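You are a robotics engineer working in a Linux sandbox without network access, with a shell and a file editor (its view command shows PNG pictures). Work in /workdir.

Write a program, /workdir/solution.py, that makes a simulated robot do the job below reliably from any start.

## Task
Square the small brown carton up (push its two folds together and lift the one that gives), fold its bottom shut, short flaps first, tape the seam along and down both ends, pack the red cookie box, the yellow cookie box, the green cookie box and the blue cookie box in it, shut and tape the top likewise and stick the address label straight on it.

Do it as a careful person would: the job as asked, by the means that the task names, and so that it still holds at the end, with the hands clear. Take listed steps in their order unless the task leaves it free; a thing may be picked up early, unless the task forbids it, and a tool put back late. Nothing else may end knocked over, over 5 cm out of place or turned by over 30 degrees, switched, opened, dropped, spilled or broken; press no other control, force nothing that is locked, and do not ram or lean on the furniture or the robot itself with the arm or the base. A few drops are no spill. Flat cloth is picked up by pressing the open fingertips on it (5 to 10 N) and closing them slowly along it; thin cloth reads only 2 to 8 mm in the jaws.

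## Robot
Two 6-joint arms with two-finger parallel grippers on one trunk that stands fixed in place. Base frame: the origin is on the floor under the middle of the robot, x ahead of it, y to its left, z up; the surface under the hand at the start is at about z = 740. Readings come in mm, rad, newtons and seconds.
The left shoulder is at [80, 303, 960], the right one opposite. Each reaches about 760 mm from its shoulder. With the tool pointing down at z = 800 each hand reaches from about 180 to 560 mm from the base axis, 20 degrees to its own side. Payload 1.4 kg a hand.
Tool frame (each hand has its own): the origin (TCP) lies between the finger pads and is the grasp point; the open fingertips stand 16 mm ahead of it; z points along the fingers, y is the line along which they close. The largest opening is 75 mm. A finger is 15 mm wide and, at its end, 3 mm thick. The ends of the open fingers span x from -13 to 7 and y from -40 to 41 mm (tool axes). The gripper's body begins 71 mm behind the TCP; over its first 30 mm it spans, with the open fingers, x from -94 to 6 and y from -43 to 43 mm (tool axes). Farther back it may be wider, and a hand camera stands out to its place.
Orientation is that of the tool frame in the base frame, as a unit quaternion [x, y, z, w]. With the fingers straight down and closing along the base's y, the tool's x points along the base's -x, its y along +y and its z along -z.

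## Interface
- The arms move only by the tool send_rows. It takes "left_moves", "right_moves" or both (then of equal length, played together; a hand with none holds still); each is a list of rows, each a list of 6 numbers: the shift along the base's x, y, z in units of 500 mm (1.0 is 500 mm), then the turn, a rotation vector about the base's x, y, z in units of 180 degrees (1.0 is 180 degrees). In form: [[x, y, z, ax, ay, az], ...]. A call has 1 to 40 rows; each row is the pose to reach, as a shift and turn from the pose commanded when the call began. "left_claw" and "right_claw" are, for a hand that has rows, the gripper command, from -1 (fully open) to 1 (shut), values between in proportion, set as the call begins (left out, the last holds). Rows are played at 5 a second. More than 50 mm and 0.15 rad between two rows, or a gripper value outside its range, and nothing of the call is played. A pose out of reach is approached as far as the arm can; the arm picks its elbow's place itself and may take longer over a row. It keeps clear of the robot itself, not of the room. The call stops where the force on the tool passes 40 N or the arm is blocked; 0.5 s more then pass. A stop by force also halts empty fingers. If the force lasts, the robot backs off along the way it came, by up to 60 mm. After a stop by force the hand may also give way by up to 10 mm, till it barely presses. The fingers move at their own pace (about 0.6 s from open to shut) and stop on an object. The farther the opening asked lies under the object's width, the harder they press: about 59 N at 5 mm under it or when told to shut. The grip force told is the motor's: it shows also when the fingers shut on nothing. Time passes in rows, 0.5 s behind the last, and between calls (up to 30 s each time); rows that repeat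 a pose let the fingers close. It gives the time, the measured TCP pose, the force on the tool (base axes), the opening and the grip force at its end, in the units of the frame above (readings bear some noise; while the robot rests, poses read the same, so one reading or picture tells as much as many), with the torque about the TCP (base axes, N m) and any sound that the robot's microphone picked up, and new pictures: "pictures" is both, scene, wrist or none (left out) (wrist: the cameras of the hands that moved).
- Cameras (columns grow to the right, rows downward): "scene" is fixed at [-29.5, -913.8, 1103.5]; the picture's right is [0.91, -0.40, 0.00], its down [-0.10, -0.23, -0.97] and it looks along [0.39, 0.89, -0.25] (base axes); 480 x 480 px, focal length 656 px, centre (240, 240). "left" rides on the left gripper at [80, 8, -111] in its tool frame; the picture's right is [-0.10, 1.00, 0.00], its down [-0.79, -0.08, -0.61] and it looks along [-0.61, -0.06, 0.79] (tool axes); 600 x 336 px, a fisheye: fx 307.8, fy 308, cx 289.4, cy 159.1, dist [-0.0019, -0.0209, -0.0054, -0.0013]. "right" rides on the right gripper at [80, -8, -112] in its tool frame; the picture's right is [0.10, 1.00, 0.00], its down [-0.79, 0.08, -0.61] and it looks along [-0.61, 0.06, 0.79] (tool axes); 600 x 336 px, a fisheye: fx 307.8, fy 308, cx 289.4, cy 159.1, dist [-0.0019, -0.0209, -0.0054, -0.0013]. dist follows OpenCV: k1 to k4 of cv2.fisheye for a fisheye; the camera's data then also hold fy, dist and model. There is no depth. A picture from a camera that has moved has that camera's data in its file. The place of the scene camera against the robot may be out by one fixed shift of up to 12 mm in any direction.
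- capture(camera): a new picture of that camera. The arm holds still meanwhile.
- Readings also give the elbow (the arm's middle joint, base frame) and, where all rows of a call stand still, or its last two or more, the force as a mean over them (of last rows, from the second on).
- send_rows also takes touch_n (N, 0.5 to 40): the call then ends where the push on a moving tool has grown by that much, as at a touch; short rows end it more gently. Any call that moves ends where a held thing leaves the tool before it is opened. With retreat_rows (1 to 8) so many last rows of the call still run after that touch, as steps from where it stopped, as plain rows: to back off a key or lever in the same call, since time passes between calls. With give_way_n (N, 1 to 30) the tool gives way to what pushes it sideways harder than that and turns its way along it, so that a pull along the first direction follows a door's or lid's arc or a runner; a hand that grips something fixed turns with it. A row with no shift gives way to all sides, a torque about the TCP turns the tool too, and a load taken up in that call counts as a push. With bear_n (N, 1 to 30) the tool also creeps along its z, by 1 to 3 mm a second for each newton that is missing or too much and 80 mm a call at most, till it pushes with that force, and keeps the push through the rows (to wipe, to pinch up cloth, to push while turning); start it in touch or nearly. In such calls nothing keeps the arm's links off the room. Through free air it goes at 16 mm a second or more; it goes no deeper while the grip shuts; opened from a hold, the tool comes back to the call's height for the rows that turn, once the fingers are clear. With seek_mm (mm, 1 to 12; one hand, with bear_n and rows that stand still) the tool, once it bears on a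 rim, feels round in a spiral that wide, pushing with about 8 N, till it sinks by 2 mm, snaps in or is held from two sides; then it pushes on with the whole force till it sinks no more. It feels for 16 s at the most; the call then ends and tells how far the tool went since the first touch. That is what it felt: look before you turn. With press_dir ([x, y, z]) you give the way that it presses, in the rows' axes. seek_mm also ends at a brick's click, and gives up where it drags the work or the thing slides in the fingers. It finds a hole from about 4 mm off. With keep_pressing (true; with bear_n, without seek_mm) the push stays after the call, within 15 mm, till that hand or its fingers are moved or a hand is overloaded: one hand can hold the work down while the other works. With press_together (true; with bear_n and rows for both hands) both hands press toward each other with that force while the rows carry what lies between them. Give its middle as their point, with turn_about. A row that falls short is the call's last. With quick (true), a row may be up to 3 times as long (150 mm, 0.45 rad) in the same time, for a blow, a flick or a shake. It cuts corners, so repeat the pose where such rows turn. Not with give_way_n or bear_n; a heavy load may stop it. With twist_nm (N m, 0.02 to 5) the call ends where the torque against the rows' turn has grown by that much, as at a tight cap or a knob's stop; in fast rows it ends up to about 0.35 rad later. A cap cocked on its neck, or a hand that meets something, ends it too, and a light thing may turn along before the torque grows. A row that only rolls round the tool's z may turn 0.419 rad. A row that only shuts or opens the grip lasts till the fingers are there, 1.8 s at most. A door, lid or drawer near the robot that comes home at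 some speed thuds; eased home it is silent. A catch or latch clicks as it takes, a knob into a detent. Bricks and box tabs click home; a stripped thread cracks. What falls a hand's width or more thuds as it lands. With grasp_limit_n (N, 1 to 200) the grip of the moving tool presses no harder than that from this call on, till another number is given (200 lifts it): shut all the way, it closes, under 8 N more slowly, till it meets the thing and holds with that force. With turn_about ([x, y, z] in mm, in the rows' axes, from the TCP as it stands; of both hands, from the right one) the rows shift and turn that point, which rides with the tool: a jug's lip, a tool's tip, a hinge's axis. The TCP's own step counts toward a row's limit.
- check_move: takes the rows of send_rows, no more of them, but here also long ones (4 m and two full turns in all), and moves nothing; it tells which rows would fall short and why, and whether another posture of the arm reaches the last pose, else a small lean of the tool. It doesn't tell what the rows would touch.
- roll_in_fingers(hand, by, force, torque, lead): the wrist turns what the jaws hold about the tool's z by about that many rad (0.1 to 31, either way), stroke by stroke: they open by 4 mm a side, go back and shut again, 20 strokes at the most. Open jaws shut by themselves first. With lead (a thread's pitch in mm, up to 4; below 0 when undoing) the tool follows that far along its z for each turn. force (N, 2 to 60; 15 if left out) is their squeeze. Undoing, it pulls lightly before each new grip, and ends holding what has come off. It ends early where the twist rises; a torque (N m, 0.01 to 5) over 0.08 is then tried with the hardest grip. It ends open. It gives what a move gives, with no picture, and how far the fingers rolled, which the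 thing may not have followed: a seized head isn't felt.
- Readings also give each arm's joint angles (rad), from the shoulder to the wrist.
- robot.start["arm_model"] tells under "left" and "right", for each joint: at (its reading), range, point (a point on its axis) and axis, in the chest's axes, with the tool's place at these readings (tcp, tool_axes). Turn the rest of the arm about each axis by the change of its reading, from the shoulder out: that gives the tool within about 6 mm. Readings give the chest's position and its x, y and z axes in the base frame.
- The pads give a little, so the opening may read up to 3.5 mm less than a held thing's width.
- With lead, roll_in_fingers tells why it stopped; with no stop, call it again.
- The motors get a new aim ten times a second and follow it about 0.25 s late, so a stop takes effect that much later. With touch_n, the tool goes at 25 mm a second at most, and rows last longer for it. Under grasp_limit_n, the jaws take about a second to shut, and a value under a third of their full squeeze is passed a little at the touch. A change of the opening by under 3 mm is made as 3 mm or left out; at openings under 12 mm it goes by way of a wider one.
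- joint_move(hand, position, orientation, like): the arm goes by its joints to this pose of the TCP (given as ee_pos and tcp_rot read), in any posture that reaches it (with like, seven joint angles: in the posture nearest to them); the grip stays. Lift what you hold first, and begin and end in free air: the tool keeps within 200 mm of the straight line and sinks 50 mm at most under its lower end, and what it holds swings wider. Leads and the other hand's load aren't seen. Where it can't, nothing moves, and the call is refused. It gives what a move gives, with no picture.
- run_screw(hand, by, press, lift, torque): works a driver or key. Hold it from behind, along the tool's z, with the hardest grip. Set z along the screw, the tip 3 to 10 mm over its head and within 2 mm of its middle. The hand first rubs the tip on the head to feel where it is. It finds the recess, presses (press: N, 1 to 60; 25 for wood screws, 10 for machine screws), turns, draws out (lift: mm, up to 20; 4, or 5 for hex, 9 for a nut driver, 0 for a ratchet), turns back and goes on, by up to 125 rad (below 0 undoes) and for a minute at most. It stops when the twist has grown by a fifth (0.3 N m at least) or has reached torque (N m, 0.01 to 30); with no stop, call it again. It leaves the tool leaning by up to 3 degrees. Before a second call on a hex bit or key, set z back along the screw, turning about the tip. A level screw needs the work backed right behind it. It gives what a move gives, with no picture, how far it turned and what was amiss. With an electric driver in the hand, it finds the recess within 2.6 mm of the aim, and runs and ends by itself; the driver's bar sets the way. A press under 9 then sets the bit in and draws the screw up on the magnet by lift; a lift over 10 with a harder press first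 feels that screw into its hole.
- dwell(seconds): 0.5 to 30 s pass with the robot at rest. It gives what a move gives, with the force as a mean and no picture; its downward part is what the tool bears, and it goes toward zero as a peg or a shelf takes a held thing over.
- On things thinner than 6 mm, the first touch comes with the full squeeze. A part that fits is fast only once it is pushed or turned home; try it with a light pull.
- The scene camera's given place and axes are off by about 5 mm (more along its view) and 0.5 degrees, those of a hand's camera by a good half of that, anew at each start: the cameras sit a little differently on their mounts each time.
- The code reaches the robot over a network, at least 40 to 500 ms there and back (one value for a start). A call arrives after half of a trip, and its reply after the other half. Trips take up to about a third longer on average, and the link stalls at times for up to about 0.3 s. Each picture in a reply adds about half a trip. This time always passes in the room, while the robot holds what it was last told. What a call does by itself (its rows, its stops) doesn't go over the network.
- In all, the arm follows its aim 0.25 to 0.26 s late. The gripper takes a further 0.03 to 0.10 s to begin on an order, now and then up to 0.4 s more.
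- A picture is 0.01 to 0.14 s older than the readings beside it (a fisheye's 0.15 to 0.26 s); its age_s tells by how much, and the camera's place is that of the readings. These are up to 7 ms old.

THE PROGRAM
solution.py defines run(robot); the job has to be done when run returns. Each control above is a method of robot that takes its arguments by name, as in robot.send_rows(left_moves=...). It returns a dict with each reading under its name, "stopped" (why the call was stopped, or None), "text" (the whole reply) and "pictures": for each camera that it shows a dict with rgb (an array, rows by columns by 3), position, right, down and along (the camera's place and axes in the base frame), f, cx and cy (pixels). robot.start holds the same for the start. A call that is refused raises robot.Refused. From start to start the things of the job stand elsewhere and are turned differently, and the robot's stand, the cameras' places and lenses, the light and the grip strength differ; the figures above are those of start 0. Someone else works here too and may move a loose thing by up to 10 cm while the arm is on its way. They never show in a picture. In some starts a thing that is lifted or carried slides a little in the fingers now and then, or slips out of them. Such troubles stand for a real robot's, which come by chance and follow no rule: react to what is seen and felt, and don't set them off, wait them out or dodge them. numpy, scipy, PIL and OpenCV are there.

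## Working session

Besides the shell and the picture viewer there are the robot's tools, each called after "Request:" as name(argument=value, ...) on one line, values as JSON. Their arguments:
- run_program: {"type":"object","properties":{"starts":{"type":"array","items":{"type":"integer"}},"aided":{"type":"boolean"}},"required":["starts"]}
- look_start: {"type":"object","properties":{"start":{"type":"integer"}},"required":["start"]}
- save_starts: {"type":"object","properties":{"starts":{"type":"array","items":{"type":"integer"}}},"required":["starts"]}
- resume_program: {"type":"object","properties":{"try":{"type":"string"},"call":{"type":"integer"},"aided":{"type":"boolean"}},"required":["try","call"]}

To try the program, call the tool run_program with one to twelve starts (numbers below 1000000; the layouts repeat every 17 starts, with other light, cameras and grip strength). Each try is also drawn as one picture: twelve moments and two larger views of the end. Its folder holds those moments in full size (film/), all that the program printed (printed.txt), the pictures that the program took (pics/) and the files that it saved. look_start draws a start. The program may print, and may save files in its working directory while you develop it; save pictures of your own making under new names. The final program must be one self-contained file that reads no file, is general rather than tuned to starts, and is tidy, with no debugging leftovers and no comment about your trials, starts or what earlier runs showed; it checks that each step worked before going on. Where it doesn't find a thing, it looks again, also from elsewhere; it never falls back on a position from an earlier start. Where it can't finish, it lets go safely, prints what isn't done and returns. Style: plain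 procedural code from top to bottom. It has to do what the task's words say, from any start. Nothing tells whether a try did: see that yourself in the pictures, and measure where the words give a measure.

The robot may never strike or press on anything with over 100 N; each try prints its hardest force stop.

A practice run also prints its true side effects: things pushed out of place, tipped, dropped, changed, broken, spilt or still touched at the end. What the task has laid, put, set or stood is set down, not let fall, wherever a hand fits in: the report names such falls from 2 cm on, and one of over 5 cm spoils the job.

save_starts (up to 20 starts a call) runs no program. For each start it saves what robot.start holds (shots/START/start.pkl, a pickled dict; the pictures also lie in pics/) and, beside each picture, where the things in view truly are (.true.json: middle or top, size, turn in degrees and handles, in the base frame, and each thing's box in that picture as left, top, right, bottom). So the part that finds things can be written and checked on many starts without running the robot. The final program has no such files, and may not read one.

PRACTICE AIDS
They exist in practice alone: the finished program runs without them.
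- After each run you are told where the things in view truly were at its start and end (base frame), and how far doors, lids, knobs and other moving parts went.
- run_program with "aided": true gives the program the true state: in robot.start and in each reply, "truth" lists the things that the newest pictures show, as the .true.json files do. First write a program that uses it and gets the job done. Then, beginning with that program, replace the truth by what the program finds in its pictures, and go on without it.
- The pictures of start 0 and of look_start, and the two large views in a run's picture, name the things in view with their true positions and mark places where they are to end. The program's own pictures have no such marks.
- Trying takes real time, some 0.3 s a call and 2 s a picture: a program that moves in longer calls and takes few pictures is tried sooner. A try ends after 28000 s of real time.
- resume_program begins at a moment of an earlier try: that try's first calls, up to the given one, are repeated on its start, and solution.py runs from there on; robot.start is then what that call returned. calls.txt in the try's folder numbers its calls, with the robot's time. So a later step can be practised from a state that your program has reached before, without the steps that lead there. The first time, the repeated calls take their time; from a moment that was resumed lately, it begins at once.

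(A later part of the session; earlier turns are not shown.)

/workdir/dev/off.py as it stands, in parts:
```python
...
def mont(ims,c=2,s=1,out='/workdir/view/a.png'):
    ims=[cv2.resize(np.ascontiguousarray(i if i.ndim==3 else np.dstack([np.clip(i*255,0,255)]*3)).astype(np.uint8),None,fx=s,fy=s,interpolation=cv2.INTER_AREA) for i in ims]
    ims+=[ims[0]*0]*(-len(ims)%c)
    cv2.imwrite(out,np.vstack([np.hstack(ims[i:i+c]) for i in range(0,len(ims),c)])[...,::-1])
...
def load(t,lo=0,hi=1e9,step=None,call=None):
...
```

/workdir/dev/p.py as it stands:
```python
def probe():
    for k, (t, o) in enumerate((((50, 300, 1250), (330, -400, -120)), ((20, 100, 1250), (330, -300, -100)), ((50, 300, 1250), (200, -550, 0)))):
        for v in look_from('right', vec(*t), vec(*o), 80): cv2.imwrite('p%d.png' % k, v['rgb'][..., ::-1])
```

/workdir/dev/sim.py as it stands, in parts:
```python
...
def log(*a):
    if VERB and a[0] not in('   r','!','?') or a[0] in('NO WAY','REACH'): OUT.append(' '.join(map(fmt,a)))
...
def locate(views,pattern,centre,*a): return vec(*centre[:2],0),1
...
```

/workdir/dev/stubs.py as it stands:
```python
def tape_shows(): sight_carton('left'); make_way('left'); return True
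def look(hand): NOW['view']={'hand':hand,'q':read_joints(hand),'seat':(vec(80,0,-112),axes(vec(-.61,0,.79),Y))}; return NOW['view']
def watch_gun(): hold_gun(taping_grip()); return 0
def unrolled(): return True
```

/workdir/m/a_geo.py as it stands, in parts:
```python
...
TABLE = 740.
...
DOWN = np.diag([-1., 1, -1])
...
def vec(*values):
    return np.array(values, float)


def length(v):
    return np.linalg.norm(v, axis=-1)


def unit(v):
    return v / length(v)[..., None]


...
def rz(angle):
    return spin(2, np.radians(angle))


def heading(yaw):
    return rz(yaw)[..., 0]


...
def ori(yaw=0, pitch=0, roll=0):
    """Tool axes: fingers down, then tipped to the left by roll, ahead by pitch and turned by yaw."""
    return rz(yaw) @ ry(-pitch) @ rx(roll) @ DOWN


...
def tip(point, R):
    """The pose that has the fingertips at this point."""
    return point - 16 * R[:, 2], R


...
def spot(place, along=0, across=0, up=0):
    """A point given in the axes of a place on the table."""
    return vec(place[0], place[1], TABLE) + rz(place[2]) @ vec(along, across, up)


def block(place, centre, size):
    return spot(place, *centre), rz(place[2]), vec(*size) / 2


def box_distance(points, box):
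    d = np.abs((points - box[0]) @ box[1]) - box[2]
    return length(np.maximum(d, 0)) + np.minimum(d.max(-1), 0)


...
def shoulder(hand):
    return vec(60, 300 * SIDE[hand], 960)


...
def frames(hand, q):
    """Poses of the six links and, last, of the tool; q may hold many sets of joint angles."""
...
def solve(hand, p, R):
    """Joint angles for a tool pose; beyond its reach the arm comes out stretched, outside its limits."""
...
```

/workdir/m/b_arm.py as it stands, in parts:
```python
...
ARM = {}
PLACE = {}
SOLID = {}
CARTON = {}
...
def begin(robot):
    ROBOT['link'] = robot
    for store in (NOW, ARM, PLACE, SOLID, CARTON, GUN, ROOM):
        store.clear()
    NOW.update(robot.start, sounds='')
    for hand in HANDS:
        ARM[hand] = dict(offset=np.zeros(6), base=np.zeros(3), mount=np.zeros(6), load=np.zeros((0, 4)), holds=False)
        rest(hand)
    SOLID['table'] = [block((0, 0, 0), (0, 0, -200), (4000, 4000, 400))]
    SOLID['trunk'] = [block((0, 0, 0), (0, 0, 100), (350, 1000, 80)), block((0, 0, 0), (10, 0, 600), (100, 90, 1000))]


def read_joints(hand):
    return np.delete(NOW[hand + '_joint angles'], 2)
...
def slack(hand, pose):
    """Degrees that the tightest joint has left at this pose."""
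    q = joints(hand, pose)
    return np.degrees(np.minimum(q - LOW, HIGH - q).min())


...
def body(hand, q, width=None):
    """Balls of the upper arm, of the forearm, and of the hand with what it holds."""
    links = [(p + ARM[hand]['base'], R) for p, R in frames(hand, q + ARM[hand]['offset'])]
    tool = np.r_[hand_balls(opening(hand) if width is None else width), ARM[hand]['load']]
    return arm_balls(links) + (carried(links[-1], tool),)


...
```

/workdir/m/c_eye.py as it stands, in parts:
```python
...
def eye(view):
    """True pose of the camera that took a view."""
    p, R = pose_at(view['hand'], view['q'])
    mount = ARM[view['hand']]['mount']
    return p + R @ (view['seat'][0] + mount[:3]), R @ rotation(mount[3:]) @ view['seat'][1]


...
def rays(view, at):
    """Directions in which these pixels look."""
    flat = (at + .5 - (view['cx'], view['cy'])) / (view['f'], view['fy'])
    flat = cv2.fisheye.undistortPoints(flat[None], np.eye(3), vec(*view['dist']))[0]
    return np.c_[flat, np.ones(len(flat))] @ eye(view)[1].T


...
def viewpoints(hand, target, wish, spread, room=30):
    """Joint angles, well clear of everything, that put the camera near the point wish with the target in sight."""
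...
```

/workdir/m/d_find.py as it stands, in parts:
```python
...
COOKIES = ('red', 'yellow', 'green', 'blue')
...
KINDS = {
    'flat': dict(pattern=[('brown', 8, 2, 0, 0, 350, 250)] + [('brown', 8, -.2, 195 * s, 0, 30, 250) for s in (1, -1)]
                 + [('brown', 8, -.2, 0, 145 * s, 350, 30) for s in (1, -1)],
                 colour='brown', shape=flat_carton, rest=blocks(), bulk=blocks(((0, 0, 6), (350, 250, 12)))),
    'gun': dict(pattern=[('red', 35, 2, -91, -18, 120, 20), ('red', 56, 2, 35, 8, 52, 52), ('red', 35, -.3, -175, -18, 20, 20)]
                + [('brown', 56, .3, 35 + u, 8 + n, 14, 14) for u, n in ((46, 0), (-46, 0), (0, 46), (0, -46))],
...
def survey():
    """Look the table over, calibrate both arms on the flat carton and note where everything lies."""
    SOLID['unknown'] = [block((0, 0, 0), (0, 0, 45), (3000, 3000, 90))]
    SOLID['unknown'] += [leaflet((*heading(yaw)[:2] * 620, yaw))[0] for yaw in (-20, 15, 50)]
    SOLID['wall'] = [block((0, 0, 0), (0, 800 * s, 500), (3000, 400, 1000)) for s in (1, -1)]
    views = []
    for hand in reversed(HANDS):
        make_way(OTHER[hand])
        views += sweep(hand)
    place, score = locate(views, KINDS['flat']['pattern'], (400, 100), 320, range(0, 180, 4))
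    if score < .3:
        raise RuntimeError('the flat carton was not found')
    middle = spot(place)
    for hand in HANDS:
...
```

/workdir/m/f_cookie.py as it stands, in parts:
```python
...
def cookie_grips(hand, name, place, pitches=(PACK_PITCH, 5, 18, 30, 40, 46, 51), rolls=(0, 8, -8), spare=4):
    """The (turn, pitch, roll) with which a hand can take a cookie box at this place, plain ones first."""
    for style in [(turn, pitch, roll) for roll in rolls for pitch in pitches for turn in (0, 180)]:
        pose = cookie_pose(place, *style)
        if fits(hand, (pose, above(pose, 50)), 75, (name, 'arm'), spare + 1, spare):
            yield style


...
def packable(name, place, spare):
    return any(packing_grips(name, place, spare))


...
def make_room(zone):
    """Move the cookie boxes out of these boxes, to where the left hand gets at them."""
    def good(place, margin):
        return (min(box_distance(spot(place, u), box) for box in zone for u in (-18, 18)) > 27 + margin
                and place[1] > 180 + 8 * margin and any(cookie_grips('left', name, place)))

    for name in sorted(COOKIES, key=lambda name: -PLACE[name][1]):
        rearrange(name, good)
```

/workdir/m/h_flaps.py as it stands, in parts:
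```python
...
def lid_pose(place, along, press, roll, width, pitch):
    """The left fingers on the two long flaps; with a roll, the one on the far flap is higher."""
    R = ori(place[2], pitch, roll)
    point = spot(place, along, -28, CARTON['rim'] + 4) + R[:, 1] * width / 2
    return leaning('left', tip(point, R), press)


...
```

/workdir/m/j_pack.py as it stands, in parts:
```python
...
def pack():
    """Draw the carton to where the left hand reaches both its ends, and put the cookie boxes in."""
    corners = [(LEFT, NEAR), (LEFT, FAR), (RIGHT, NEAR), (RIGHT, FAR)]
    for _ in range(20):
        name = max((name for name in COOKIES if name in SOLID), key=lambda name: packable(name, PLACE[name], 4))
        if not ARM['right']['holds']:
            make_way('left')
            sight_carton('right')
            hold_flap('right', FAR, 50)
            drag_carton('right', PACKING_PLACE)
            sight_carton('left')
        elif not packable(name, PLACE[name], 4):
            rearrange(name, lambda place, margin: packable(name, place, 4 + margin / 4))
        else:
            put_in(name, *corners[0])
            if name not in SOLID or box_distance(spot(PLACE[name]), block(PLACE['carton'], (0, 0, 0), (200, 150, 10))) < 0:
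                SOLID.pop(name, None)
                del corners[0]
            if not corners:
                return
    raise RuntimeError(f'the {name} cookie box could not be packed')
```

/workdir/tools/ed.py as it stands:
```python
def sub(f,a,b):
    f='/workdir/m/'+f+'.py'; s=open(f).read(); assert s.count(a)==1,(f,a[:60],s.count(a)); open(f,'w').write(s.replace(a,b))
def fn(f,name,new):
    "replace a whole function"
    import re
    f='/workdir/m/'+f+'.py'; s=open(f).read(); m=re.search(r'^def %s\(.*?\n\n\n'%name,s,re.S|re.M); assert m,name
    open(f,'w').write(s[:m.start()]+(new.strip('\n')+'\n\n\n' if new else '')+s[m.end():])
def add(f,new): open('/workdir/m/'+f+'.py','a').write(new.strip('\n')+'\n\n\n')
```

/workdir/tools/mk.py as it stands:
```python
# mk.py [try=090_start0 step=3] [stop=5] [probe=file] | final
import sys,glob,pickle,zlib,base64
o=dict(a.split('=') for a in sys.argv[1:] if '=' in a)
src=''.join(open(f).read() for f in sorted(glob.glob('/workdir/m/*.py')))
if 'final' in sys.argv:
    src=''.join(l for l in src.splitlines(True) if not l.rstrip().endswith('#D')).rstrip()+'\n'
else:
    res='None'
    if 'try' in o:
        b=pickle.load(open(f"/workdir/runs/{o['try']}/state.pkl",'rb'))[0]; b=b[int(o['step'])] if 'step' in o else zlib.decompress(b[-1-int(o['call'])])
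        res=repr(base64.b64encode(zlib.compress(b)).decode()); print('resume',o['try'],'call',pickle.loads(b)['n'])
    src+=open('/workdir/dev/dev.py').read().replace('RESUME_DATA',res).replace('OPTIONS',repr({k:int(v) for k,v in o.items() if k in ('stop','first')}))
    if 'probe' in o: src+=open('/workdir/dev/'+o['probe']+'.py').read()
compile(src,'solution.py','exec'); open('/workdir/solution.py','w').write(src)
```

View /workdir/view/a.png

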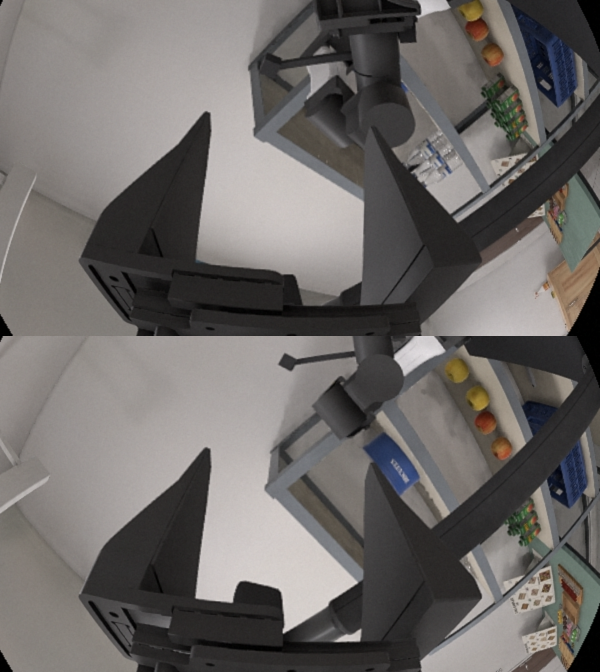

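```bash
cd /workdir; cat > /tmp/a.py <<'E'
exec(open('/workdir/dev/off.py').read())
V=load('143_start82')
def tri(a,b):
    A=[];B=[]
    for v,p in zip(V,(a,b)):
        d=unit(rays(v,np.array([p],float))[0]); M=np.eye(3)-np.outer(d,d); A.append(M); B.append(M@eye(v)[0])
    x=np.linalg.lstsq(np.vstack(A),np.concatenate(B),rcond=None); return x[0],x[1]**.5
for v in V: print(eye(v)[0])
print(tri((256,136),(268,491-336)))
print(tri((251,65),(271,457-336)))
print(tri((492,55),(498,450-336)))
mont([np.rot90(v['rgb'][:, 200:560],2) for v in V],2,2)
# planned path
V=load('142_start82')
load('142_start82',call=30)
class Stop(Exception): pass
views=[v for v in V if v['n']<=26]
place, score = locate(views, KINDS['flat']['pattern'], (400, 100), 320, range(0, 180, 4))
middle=spot(place); hand='left'
qs = np.concatenate([viewpoints(hand, middle, middle + heading(yaw) * 150 + Z * 290, 70)[0] for yaw in range(0, 360, 72)])
chosen = [views[-1]['q']]
for _ in range(9): chosen.append(qs[length((qs[:, None] - chosen) * (1, 1, 1, 1, 1, .5)).min(1).argmax()])
for q in sorted(chosen[1:], key=lambda q: q[5]): print(np.degrees(q), body('left',q,75)[0][-1])
E
tools/o
```

```text
[ 382.8 -103.6 1147. ]
[ 248.8 -255.4 1270.2]
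(array([  15.8,  464.6, 1479.9]), array([11.4]))
(array([ -46.4,  940.9, 1498.6]), array([6.2]))
(array([-484.1,  571.2,  825.6]), array([9.5]))
[  63.1    5.   103.2   68.3  111.5 -102. ] [  79.4  261.7 1223.    45. ]
[ 51.5  47.7  52.5  78.   90.7 -98.2] [ 194.1  131.6 1137.7   45. ]
[106.  -29.8 153.2  57.7 148.  -98.2] [  90.7  406.9 1189.1   45. ]
[ 47.7  -6.3 140.9   6.9  86.9 -97.6] [  53.9  306.7 1222.4   45. ]
[  7.8 -27.6 127.9  75.7  67.3  21.2] [ -41.5  313.8 1193.9   45. ]
[  0.1  24.6 112.1  47.7  38.8  70.3] [ 189.9  299.8 1200.    45. ]
[ 12.4 -13.7 161.3  -9.8  44.   76.3] [  18.5  309.1 1216.5   45. ]
[25.7 54.5 53.  80.3 62.9 88.7] [ 271.5  198.  1113.4   45. ]
[ 57.9  -1.5 118.9  40.3 101.  102.9] [  67.   288.8 1223.9   45. ]
```

View /workdir/view/a.png

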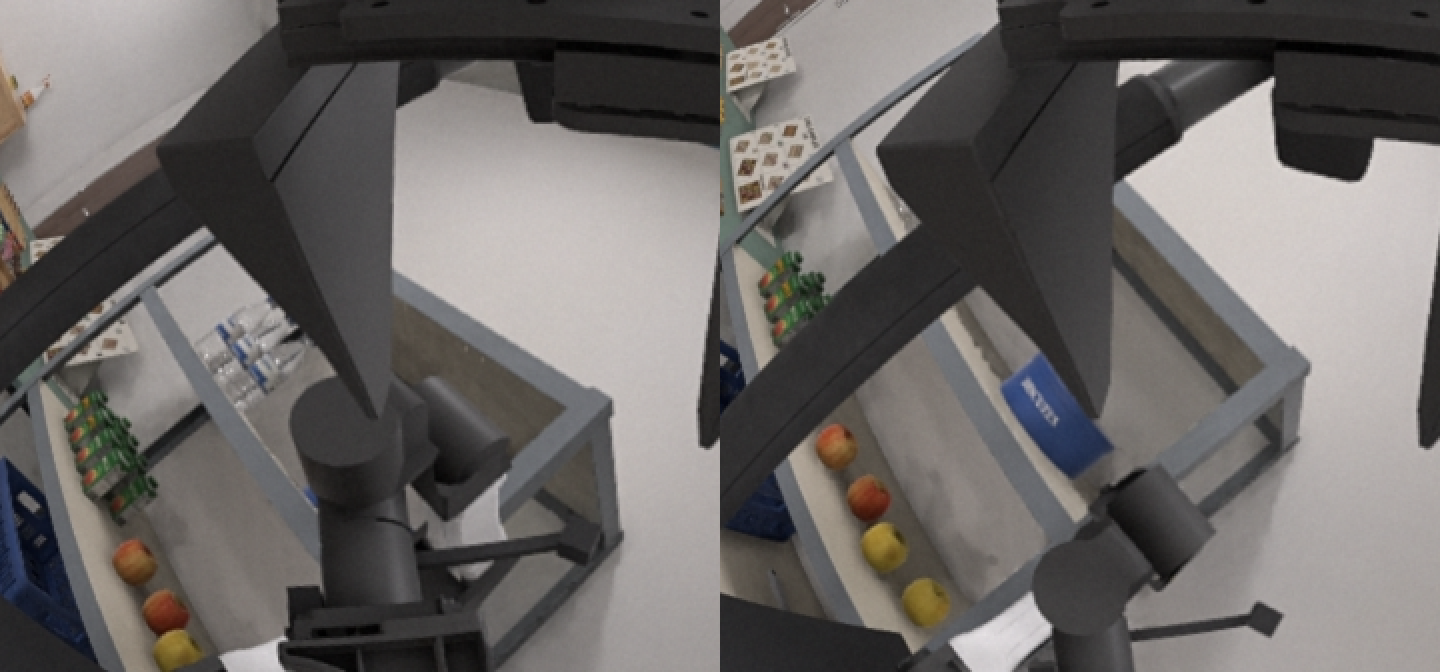

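```bash
cd /workdir; cat > /tmp/a.py <<'E'
exec(open('/workdir/dev/off.py').read())
L={}
for f in sorted(glob.glob('/workdir/runs/1[1-4]*/log.txt')+glob.glob('/workdir/runs/09*/log.txt')):
    s=int(f.split('start')[1].split('/')[0]); t=open(f).read()
    m=re.search(r'leaflet \[([^\]]*)\]',t); m2=re.search(r'label \[([^\]]*)\]',t)
    if m and m2: L.setdefault(s%17,[]).append((s,vec(*m[1].split()),vec(*m2[1].split())))
ref=L[14][-1]
rel=(vec(16,465,TABLE)-spot(ref[1]))@rz(ref[1][2]); rel2=(vec(16,465,TABLE)-spot(ref[2]))@rz(ref[1][2]);print(rel,rel2)
for k in sorted(L):
    s,p,l=L[k][-1]; print(k,len(L[k]),p,l,spot(p,*rel[:2])[:2], spot((*l[:2],p[2]),*rel2[:2])[:2])
E
tools/o; cat dev/sim.py | head -70
```

```text
[-674.7  503.7    0. ] [-391.7  898.6    0. ]
0 6 [644.  86.   0.] [ 371.3 -434.7   -0.1] [-30.7 589.7] [-20.4 463.9]
1 7 [756.   2.   5.] [ 491.3 -394.    -0.5] [ 40. 445.] [ 22.8 467. ]
3 7 [680.  10.  10.] [ 441.4 -398.6    4.1] [-71.9 388.9] [-100.4  418.3]
4 10 [ 816. -130.    5.] [ 446.5 -474.2   -1.6] [100. 313.] [-22.  386.8]
5 7 [756. 158.  10.] [ 604.4 -376.3  -10.5] [  4.1 536.9] [ 62.6 440.6]
6 7 [700. 162.  10.] [ 521.5 -370.4    3.1] [-51.9 540.9] [-20.3 446.5]
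7 5 [672. -30.   5.] [ 498.4 -417.7   12.4] [-44. 413.] [ 29.9 443.3]
8 6 [800. -38.   5.] [ 546.8 -397.4   -9.5] [ 84. 405.] [ 78.3 463.6]
9 5 [700. 126.   0.] [ 512.3 -403.8    1.9] [ 25.3 629.7] [120.6 494.8]
10 6 [628. -14.  10.] [ 461.4 -406.5   -6.5] [-123.9  364.9] [-80.4 410.4]
11 2 [796.  58. 350.] [ 427.5 -418.6  -14. ] [219.1 671.2] [197.8 534.3]
12 3 [820. 134.   5.] [ 573.6 -384.2    2.2] [104. 577.] [105.1 476.8]
13 4 [640. -74.   0.] [ 367.4 -457.4   -2.4] [-34.7 429.7] [-24.3 441.2]
14 2 [732.  22.   5.] [ 484.5 -396.    14.2] [ 16. 465.] [ 16. 465.]
15 3 [800.  42.  10.] [ 574.5 -378.6    4.6] [ 48.1 420.9] [ 32.7 438.3]
16 5 [840. -74.   0.] [ 550.8 -449.6   -4. ] [165.3 429.7] [159.1 449. ]
# kinematic dry run: python3 dev/sim.py LAYOUTS SEEDS [first step] ; reports planning failures and brushes with foreign things
import os; os.environ['OMP_NUM_THREADS']=os.environ['OPENBLAS_NUM_THREADS']='1'
exec(open('/workdir/dev/off.py').read())
sys.path.insert(0,'/workdir/tools'); from lay import layout
K={0:((336,10,260),(644,86,0),(442,-260,20)),1:((410,12,269),(756,-2,5),0),3:((329,1,274),(672,10,5),(358,-278,15)),4:((440,-45,259),(812,-130,5),0),5:((408,51,296),(752,158,5),0),
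6:((435,70,273),(696,162,10),0),7:((276,22,265),(672,-30,5),0),8:((391,99,96),(800,-38,5),0),9:((276,77,291),(704,126,0),0),10:((264,9,274),(628,-14,10),0),13:((299,-49,267),(636,-74,0),0),
16:((455,9,265),(840,-70,0),(485,-319,7)),11:(0,(750,0,0),0),12:((440,30,270),(790,0,5),0),14:(0,(680,0,5),(380,-250,10)),15:((420,0,178),(780,0,5),0),2:((230,250,315),(567,513,45),0)}
if os.path.exists('/workdir/dev/K.py'): exec(open('/workdir/dev/K.py').read())
OUT=[]; dice=None
def world(s,seed):
    global dice
    dice=np.random.default_rng(s*1000+seed); setup(); T=layout(s); f,l,g=K[s]
    def t(k,d=0): return (*T[k]['centre'][:2],T[k]['yaw']+d)
    P=dict(flat=f or (*spot(t('small brown carton'),75)[:2],t('small brown carton')[2]),leaflet=l,gun=g or t('red tape gun'),label=t('address label',90),**{c:t(c+' cookie box') for c in COOKIES})
    base=dice.normal(0,15,2)*(seed>0)
    for k,p in P.items(): put(k,vec(*p)+(*base,0))
    for k in P if seed else ():
        p=PLACE[k]
        def gap():
            pts=mark_points(SOLID[k],edge_marks(SOLID[k]))[0]; return min(box_distance(pts,b).min() for b in around(k) if b is not SOLID['trunk'][0])
        g0=gap()
        for _ in range(30):
            put(k,p+dice.normal(0,1,3)*((25,25,60) if k in COOKIES else (10,30,2) if k=='leaflet' else (15,15,5)))
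            if gap()>=min(12,g0) and g0>0: break
        else: put(k,p)
    SOLID['wall']=[block((0,0,0),(0,800*s,500),(3000,400,1000)) for s in (1,-1)]
    mark_table()
    for h in HANDS:
        offs(h,np.radians(dice.normal(0,1,6)*(.3,.3,.4,2.8,1.6,2))*(seed>0))
        ARM[h].update(aim=home(h)+(0,),sent=home(h)+(0,))
def offs(h,o):
    q=solve(h,vec(350,300*SIDE[h],850),DOWN); ARM[h].update(offset=o,base=frames(h,q)[-1][0]-frames(h,q+o)[-1][0])
def stack(): return [f.name for f in traceback.extract_stack() if '/m/' in f.filename]
OWN=dict(draw=COOKIES+('gun',),take_cookie=COOKIES,rearrange=COOKIES,draw_cookie=COOKIES,grasp_gun=('gun',),drag_gun=('gun',),leave_gun=('gun',),take_gun=('gun',),put_gun_down=('gun',),peel_label=('label',))
class Sim:
    def check_move(self,**a): DEV['track']={}; return dict(stopped=None,text='')
    def send_rows(self,**a):
        st=stack(); r={k:v for k,v in NOW.items() if k.startswith(('left_','right_','t'))}; r.update(stopped=None,text='',heard='rip snap'); r.pop('truth',0)
        for h in HANDS:
            if h+'_moves' in a:
                p,R,_=ARM[h]['sent']; row=np.array(a[h+'_moves'][-1]); p=p+row[:3]*500; R=rotation(row[3:]*np.pi)@R
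                r[h+'_ee_pos']=p; r[h+'_tcp_rot']=Rotation.from_matrix(R).as_quat()
                if h in DEV['track']: r[h+'_joint angles']=np.insert(joints(h,DEV['track'][h][-1]),2,0)
            if h+'_claw' in a: r[h+'_opening']=max((1-a[h+'_claw'])*37.5,54 if 'take_cookie' in st else 22 if 'grasp_gun' in st else 2)
        for h,L in DEV['track'].items():
            q=np.array([joints(h,p) for p in L]); w=r[h+'_opening']; names=list(SOLID)+['arm']; free='travel' in st
            own=() if free else ('flat','carton','table')+sum((OWN.get(f,()) for f in st),())
            g={k:round(float(clearance(h,q,w,[x for x in names if x!=k]).min())) for k in SOLID if k not in own}
            g={k:v for k,v in g.items() if v<THR}; m=np.degrees(np.minimum(q-LOW,HIGH-q).min(0))
            if len(g)>4: g={'self':min(g.values())}
            if m.min()<0: g['J%d'%(m.argmin()+1)]=round(m.min())
            if g: OUT.append('%s%s %s %s'%([f for f in st if f not in('go','move','ask','travel','shift','grip')][-1],'*'*free,h[0],','.join('%s=%d'%x for x in g.items())))
        DEV['track']={}
        return r
THR=int(os.environ.get('THR',2)); VERB=os.environ.get('V')
def watch(h,pose): DEV['track'].setdefault(h,[]).append(pose)
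def log(*a):
    if VERB and a[0] not in('   r','!','?') or a[0] in('NO WAY','REACH'): OUT.append(' '.join(map(fmt,a)))
def look(hand): return {'hand':hand,'q':read_joints(hand),'seat':(vec(80,0,-112),axes(vec(-.61,0,.79),Y))}
def confirm(name,views,place,*a): put(name,place[:3]+dice.normal(0,1,3)*(2,2,.7)); return True
def find(name,views,*a): return confirm(name,views,PLACE[name])
def fit(views,colour,shape,start,*a): return vec(*start),1
def locate(views,pattern,centre,*a): return vec(*centre[:2],0),1
def share_of(*a,**k): return 1
_fold=fold_shut
def fold_shut():
    _fold(); set_carton(PLACE['carton']+(-6,0,-3.5)+dice.normal(0,1,3)*(4,3,2))
STEPS=[(n,fold_shut if f is _fold else f) for n,f in STEPS]
if os.path.exists('/workdir/dev/stubs.py'): exec(open('/workdir/dev/stubs.py').read())
def one(a):
```

```bash
cd /workdir; rm -f dev/p.py; cat > /tmp/e.py <<'E'
exec(open('tools/ed.py').read())
sub('d_find',"""    SOLID['wall'] = [block((0, 0, 0), (0, 800 * s, 500), (3000, 400, 1000)) for s in (1, -1)]
""","")
sub('b_arm',"""block((0, 0, 0), (10, 0, 600), (100, 90, 1000))]
""","""block((0, 0, 0), (10, 0, 600), (100, 90, 1000))]
    # The arms keep out of what the cameras do not see: both sides of the table and the room beside the left shoulder.
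    SOLID['wall'] = [block((0, 0, 0), (x, y, 500), (3000, 400, 1000)) for x, y in ((0, 800), (0, -800), (-1350, 600))]
""")
E
python3 /tmp/e.py; sed -i "/SOLID\['wall'\]=\[block/d" dev/sim.py dev/off.py; grep -n "wall" dev/*.py | cut -c1-120 | grep -v "c left\|c right\|c back"; timeout 560 python3 dev/sim.py "[0,1,3,4,5,6,7,8,9,10,11,12,13,14,15,16]" "[0,11]" | cut -c1-200
```

```text
0.0 ok n365 20s | 
0.11 ok n367 20s | 
1.0 ok n366 20s | 
1.11 ok n366 20s | turn_over* r gun=0; turn_over r gun=0
3.0 ok n366 19s | 
3.11 ok n375 21s | leave_flap r J6=-1
4.0 ok n376 23s | 
4.11 ok n374 20s | turn_over* r gun=0; turn_over r gun=0
5.0 ok n373 22s | turn_over* r gun=1; turn_over r gun=0
5.11 ok n364 18s | fold_shut l J4=-3; fold_flap* l J4=-1; roll_tape l J4=-2; turn_over* r gun=0; turn_over r gun=0
6.0 ok n374 21s | 
6.11 ok n369 20s | 
7.0 ok n357 22s | turn_over r gun=0
7.11 ok n374 22s | 
8.0 ok n387 19s | 
8.11 FAIL 1 the green cookie box could not be moved to a good place ['make_room', 'rearrange'] n81 5s | 
9.0 ok n366 20s | turn_over r gun=1
9.11 ok n367 21s | 
10.0 ok n358 24s | 
10.11 ok n359 25s | turn_over r gun=-2; turn_over r gun=-3
11.0 ok n376 21s | 
11.11 ok n367 20s | turn_over r gun=0
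12.0 ok n357 20s | turn_over* r gun=0; turn_over r gun=0
12.11 ok n357 19s | turn_over* r gun=0; turn_over r gun=0
13.0 ok n377 22s | 
13.11 ok n363 38s | 
14.0 ok n374 25s | 
14.11 ok n383 21s | 
15.0 ok n372 21s | turn_over* r gun=0; turn_over r gun=0
15.11 ok n373 21s | turn_over* r gun=0; turn_over r gun=0
16.0 ok n399 24s | turn_over r gun=-1; turn_over r gun=-3
16.11 ok n418 24s | turn_over r gun=-1; turn_over r gun=-3
```

```bash
cd /workdir; V=1 python3 dev/sim.py "[8]" "[11]" | tr ';' '\n' | cut -c1-170 | head -30; sed -n 70,100p dev/sim.py; cat dev/stubs.py
```

```text
8.11 FAIL 1 the green cookie box could not be moved to a good place ['make_room', 'rearrange'] n81 5s | draw green [654.8 314.1 -90.5] left [-17.5 -30.3 0. ] [-5.9 68.8 4
   drawn None
   draw green [637.9 282.6 -91.3] left [6.1 34.5 0. ] [-3. 62.6 55.8 43. 88.3 85.2]
   draw green [642.4 318.3 -90.1] left [-6.1 -34.5 0. ] [-6.4 64.1 52.9 44.4 88.4 85.3]
   draw green [635.3 281.8 -90.1] left [6.1 34.5 0. ] [-2.9 61.8 57.3 42.2 88.3 85.2]
   draw green [646.2 314.9 -91.3] left [-17.5 -30.3 0. ] [-6.1 65.4 50.3 45.7 88.4 85.3]
   draw green [627.5 284.1 -90.4] left [17.5 30.3 0. ] [-3.2 59.5 61.8 40.1 88.3 85.1]
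   draw green [642.6 318. -91.1] left [-6.1 -34.5 0. ] [-6.4 64.2 52.8 44.5 88.4 85.3]
   draw green [636.1 285.2 -91.3] left [6.1 34.5 0. ] [-3.3 62. 56.9 42.4 88.3 85.2]
   draw green [642.4 313.9 -93.1] left [-19.1 108.3 0. ] [-6. 64.1 52.9 44.4 88.4 85.3]
    OUT.clear(); world(*a); ROBOT['link']=Sim(); DEV.update(dry=True,track={},n=0); t=time.time()
    for h in HANDS: NOW[h+'_joint angles']=np.insert(joints(h,aim(h)),2,0)
    try:
        for k,(_,f) in list(enumerate(STEPS))[1:int(os.environ.get('STOP',99))]: f()
        res='ok'
    except RuntimeError as e: res='FAIL %d %s %s'%(k,e,[f.name for f in traceback.extract_tb(e.__traceback__)][2:4])
    return '%d.%d %s n%d %.0fs | %s'%(*a,res,DEV['n'],time.time()-t,('\n   ' if VERB else '; ').join(dict.fromkeys(OUT)))
if __name__=='__main__':
    import multiprocessing as mp
    with mp.Pool(2) as p:
        for r in p.imap(one,[(s,k) for s in eval(sys.argv[1]) for k in eval(sys.argv[2])]): print(r if VERB else r[:330],flush=True)
def tape_shows(): sight_carton('left'); make_way('left'); return True
def look(hand): NOW['view']={'hand':hand,'q':read_joints(hand),'seat':(vec(80,0,-112),axes(vec(-.61,0,.79),Y))}; return NOW['view']
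def watch_gun(): hold_gun(taping_grip()); return 0
def unrolled(): return True
```

```bash
cd /workdir; cat > /tmp/e.py <<'E'
exec(open('tools/ed.py').read())
sub('f_cookie','''    """Move the cookie boxes out of these boxes, to where the left hand gets at them."""
    def good(place, margin):
        return (min(box_distance(spot(place, u), box) for box in zone for u in (-18, 18)) > 27 + margin
                and place[1] > 180 + 8 * margin and any(cookie_grips('left', name, place)))
''','''    """Move the cookie boxes out of these boxes, to the left hand's side."""
    def good(place, margin):
        return min(box_distance(spot(place, u), box) for box in zone for u in (-18, 18)) > 27 + margin and place[1] > 180 + 8 * margin
''')
sub('j_pack',"""        name = max((name for name in COOKIES if name in SOLID), key=lambda name: packable(name, PLACE[name], 4))
""","""        name = max((name for name in COOKIES if name in SOLID),
                   key=lambda name: (packable(name, PLACE[name], 4), any(cookie_grips('left', name, PLACE[name]))))
""")
E
python3 /tmp/e.py; STOP=10 timeout 570 python3 dev/sim.py "[8,16,9,4]" "[0,11,12,13,14,15,16,17,18,19,20,21,22]" | cut -c1-200 | sed 's/turn_over\*\? r gun=-\?[0-3];\? \?//g' | grep -v "| *$"
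```

```text
8.17 ok n245 13s | fold_shut l J4=-3; fold_flap* l J4=-1; roll_tape l J4=-5; make_way* l J4=-1; 
16.14 ok n238 15s | turn_over r gun=-4; turn_over r gun=-6
16.15 ok n241 15s | turn_over r gun=-4; turn_over r gun=-6
16.16 ok n234 14s | turn_over r gun=-4; turn_over r gun=-6
16.20 ok n233 12s | turn_over r gun=-4; turn_over r gun=-6
9.13 ok n224 12s | roll r J4=-2; roll r J4=-3; 
9.17 ok n230 15s | slide_flat l trunk=-1
9.21 ok n222 13s | roll r J4=-1; 
```

```bash
cd /workdir; cat > /tmp/a.py <<'E'
exec(open('/workdir/dev/off.py').read())
CARTON['rim']=175
place=vec(412,-23,-90)
for o4 in (-7,0,7):
  o=np.radians([0,0,0,o4,0,0]); q=solve('left',vec(350,300,850),DOWN); ARM['left'].update(offset=o,base=frames('left',q)[-1][0]-frames('left',q+o)[-1][0])
  lid=lid_pose(place,-66,14,0,56,39)
  print(o4,[(b,u,round(slack('left',(lid[0]-heading(place[2])*b+Z*u,lid[1])))) for b,u in ((0,0),(20,30),(20,20),(100,45),(180,60),(180,40),(180,30))])
  print([(p,round(slack('left',tip(spot(place,0,-19,173+85),ori(0,p))))) for p in (24,28,32)])
E
tools/o; grep -h "^#[0-9]* left \[" runs/1[3-4]*/log.txt | awk '{print $6}' | sort -n | tr '\n' ' '; echo; grep -h "^#[0-9]* right \[" runs/1[3-4]*/log.txt | awk '{print $6}' | sort -n | tr '\n' ' '; echo; grep -h "low slack" runs/1[34][0-9]*/log.txt | awk '$5<-1.5' | cut -c1-80 | head -30
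```

```text
-7 [(0, 0, 32), (20, 30, 24), (20, 20, 26), (100, 45, 14), (180, 60, 0), (180, 40, 5), (180, 30, 7)]
[(24, -2), (28, 6), (32, 13)]
0 [(0, 0, 42), (20, 30, 34), (20, 20, 37), (100, 45, 23), (180, 60, 9), (180, 40, 13), (180, 30, 16)]
[(24, 9), (28, 15), (32, 21)]
7 [(0, 0, 51), (20, 30, 43), (20, 20, 45), (100, 45, 31), (180, 60, 16), (180, 40, 20), (180, 30, 23)]
[(24, 17), (28, 22), (32, 27)]
-4. -3.7 -3.5 -3.2 -3. -2.9 -2.8 -2.4 -2.2 -2.1 -2.1 -2.1 -1.9 -1.8 -0. 0.3 0.7 0.9 0.9 1. 1.1 1.1 1.2 1.2 1.3 1.6 1.6 1.8 1.8 1.9 1.9 1.9 2. 2.1 2.2 2.2 2.4 2.7 3. 3. 3.2 
-5.3 -5.2 -5.1 -3.1 -2.9 -2.8 -2.7 -2.3 -1.9 -1.9 -1.9 -1.7 -1. -0.9 -0.8 -0.7 -0.3 -0.2 -0.2 -0.2 -0.1 0.2 0.4 0.5 0.5 0.6 0.7 0.8 0.9 0.9 0.9 1. 1.1 1.1 1.2 1.5 1.8 2.4 2.7 3.3 3.6 
```

```bash
cd /workdir; cat > /tmp/st.py <<'E'
import glob,re,collections
C=collections.Counter()
for f in sorted(glob.glob('runs/1[1-4][0-9]_*/log.txt')):
    if int(f[5:8])<119: continue
    step=None; o=[]
    for l in open(f):
        m=re.match(r'#\d+ == (\d+)',l)
        if m: step=int(m[1])
        if 'held thing' in l: C[step,re.search(r'\((\w+) hand',l)[1]]+=1; o+=['%d:%s'%(step or -1,l.split()[0])]*(step not in (4,10,None))
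        if 'thud' in l or 'gun lost' in l: o.append('%s:%s THUD/lost'%(step,l.split()[0]))
    if o: print(f[5:-8],o)
print(C)
E
python3 /tmp/st.py | cut -c1-200
```

```text
119_start3 ['3:#130']
119_start4 ['3:#141']
119_start5 ['3:#108']
119_start6 ['3:#152']
119_start7 ['3:#119']
120_start10 ['3:#154']
120_start12 ['2:#113', '2:#117', '2:#129', '2:#133', '3:#165', '7:#281', '7:#281 THUD/lost']
120_start13 ['9:#287']
120_start14 ['3:#130']
120_start15 ['2:#108']
120_start8 ['3:#118']
120_start9 ['3:#119']
124_start10 ['3:#122']
124_start16 ['2:#149', '2:#150', '2:#153', '3:#179']
124_start3 ['3:#139']
124_start6 ['3:#138']
128_start18 ['3:#122']
128_start21 ['2:#135', '2:#159', '2:#205', '2:#221']
128_start22 ['3:#111']
128_start23 ['3:#138']
134_start22 ['3:#112']
134_start27 ['3:#110']
134_start28 ['3:#131']
134_start32 ['3:#120']
134_start33 ['3:#140']
135_start34 ['3:#112']
135_start35 ['3:#129']
135_start37 ['3:#123']
135_start38 ['3:#147', '9:#329', '13:#521', '13:#521 THUD/lost', '13:#521 THUD/lost']
135_start42 ['3:#125']
137_start51 ['3:#112']
137_start54 ['3:#123']
137_start55 ['3:#142']
137_start58 ['3:#112']
139_start52 ['3:#123']
139_start62 ['3:#131']
139_start63 ['3:#152']
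139_start66 ['3:#120']
139_start67 ['3:#142']
140_start56 ['3:#114']
140_start57 ['3:#133']
140_start61 ['3:#114']
140_start65 ['3:#153']
140_start72 ['3:#147']
140_start76 ['3:#138']
141_start68 ['3:#114']
141_start71 ['3:#125']
141_start72 ['3:#147']
141_start73 ['3:#114']
141_start75 ['3:#114']
142_start69 ['3:#139']
142_start74 ['3:#173']
142_start77 ['3:#136']
142_start78 ['3:#112']
Counter({(3, 'right'): 51, (2, 'right'): 12, (9, 'left'): 2, (7, 'right'): 1, (None, 'right'): 1, (13, 'right'): 1})
```

```bash
cd /workdir; for r in 118 119 120 121 137 139 140 141 142; do ls -ld --time-style=+%d-%H:%M runs/${r}_*/calls.txt | awk '{printf "%s ", $6} END {print $7}'; done; cat runs/120_start11/printed.txt | head -5; tail -3 runs/120_start11/log.txt; nproc; free -g | head -2; grep -h "== 15" runs/142*/log.txt runs/120*/log.txt
```

```text
01-00:00 runs/118_start7/calls.txt
01-00:00 01-00:00 01-00:00 01-00:00 01-00:00 01-00:00 runs/119_start7/calls.txt
01-00:00 01-00:00 01-00:00 01-00:00 01-00:00 01-00:00 01-00:00 01-00:00 01-00:00 runs/120_start9/calls.txt
01-00:00 runs/121_start10/calls.txt
01-00:00 01-00:00 01-00:00 01-00:00 01-00:00 01-00:00 runs/137_start64/calls.txt
01-00:00 01-00:00 01-00:00 01-00:00 01-00:00 01-00:00 runs/139_start67/calls.txt
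01-00:00 01-00:00 01-00:00 01-00:00 01-00:00 01-00:00 runs/140_start76/calls.txt
01-00:00 01-00:00 01-00:00 01-00:00 01-00:00 01-00:00 runs/141_start77/calls.txt
01-00:00 01-00:00 01-00:00 01-00:00 01-00:00 01-00:00 runs/142_start82/calls.txt
#64 cal [414.4 5.4 283.2] 0.97 miss [0.5 -0.5 0.2]
#64 left [0.7 -0.2 1.5 1.7 1.1 0.5] [15.4 1.3 4. ] [0. -0.7 -0.2] [0.2 -0.1 0. ]
#64 right [-0.1 0.2 0.4 2.8 -0. 1.6] [15.2 -1.4 -2. ] [-1.1 0.1 2.7] [-0. -0.3 0. ]
2
               total        used        free      shared  buff/cache   available
Mem:               3           0           3           0           0           3
#550 == 15 putting the tape gun back t 1063 cpu 58
#596 == 15 putting the tape gun back t 1205 cpu 66
#540 == 15 putting the tape gun back t 1132 cpu 58
#534 == 15 putting the tape gun back t 1218 cpu 62
#537 == 15 putting the tape gun back t 1189 cpu 57
```

```bash
cd /workdir; python3 tools/mk.py
```

```text
(no output)
```

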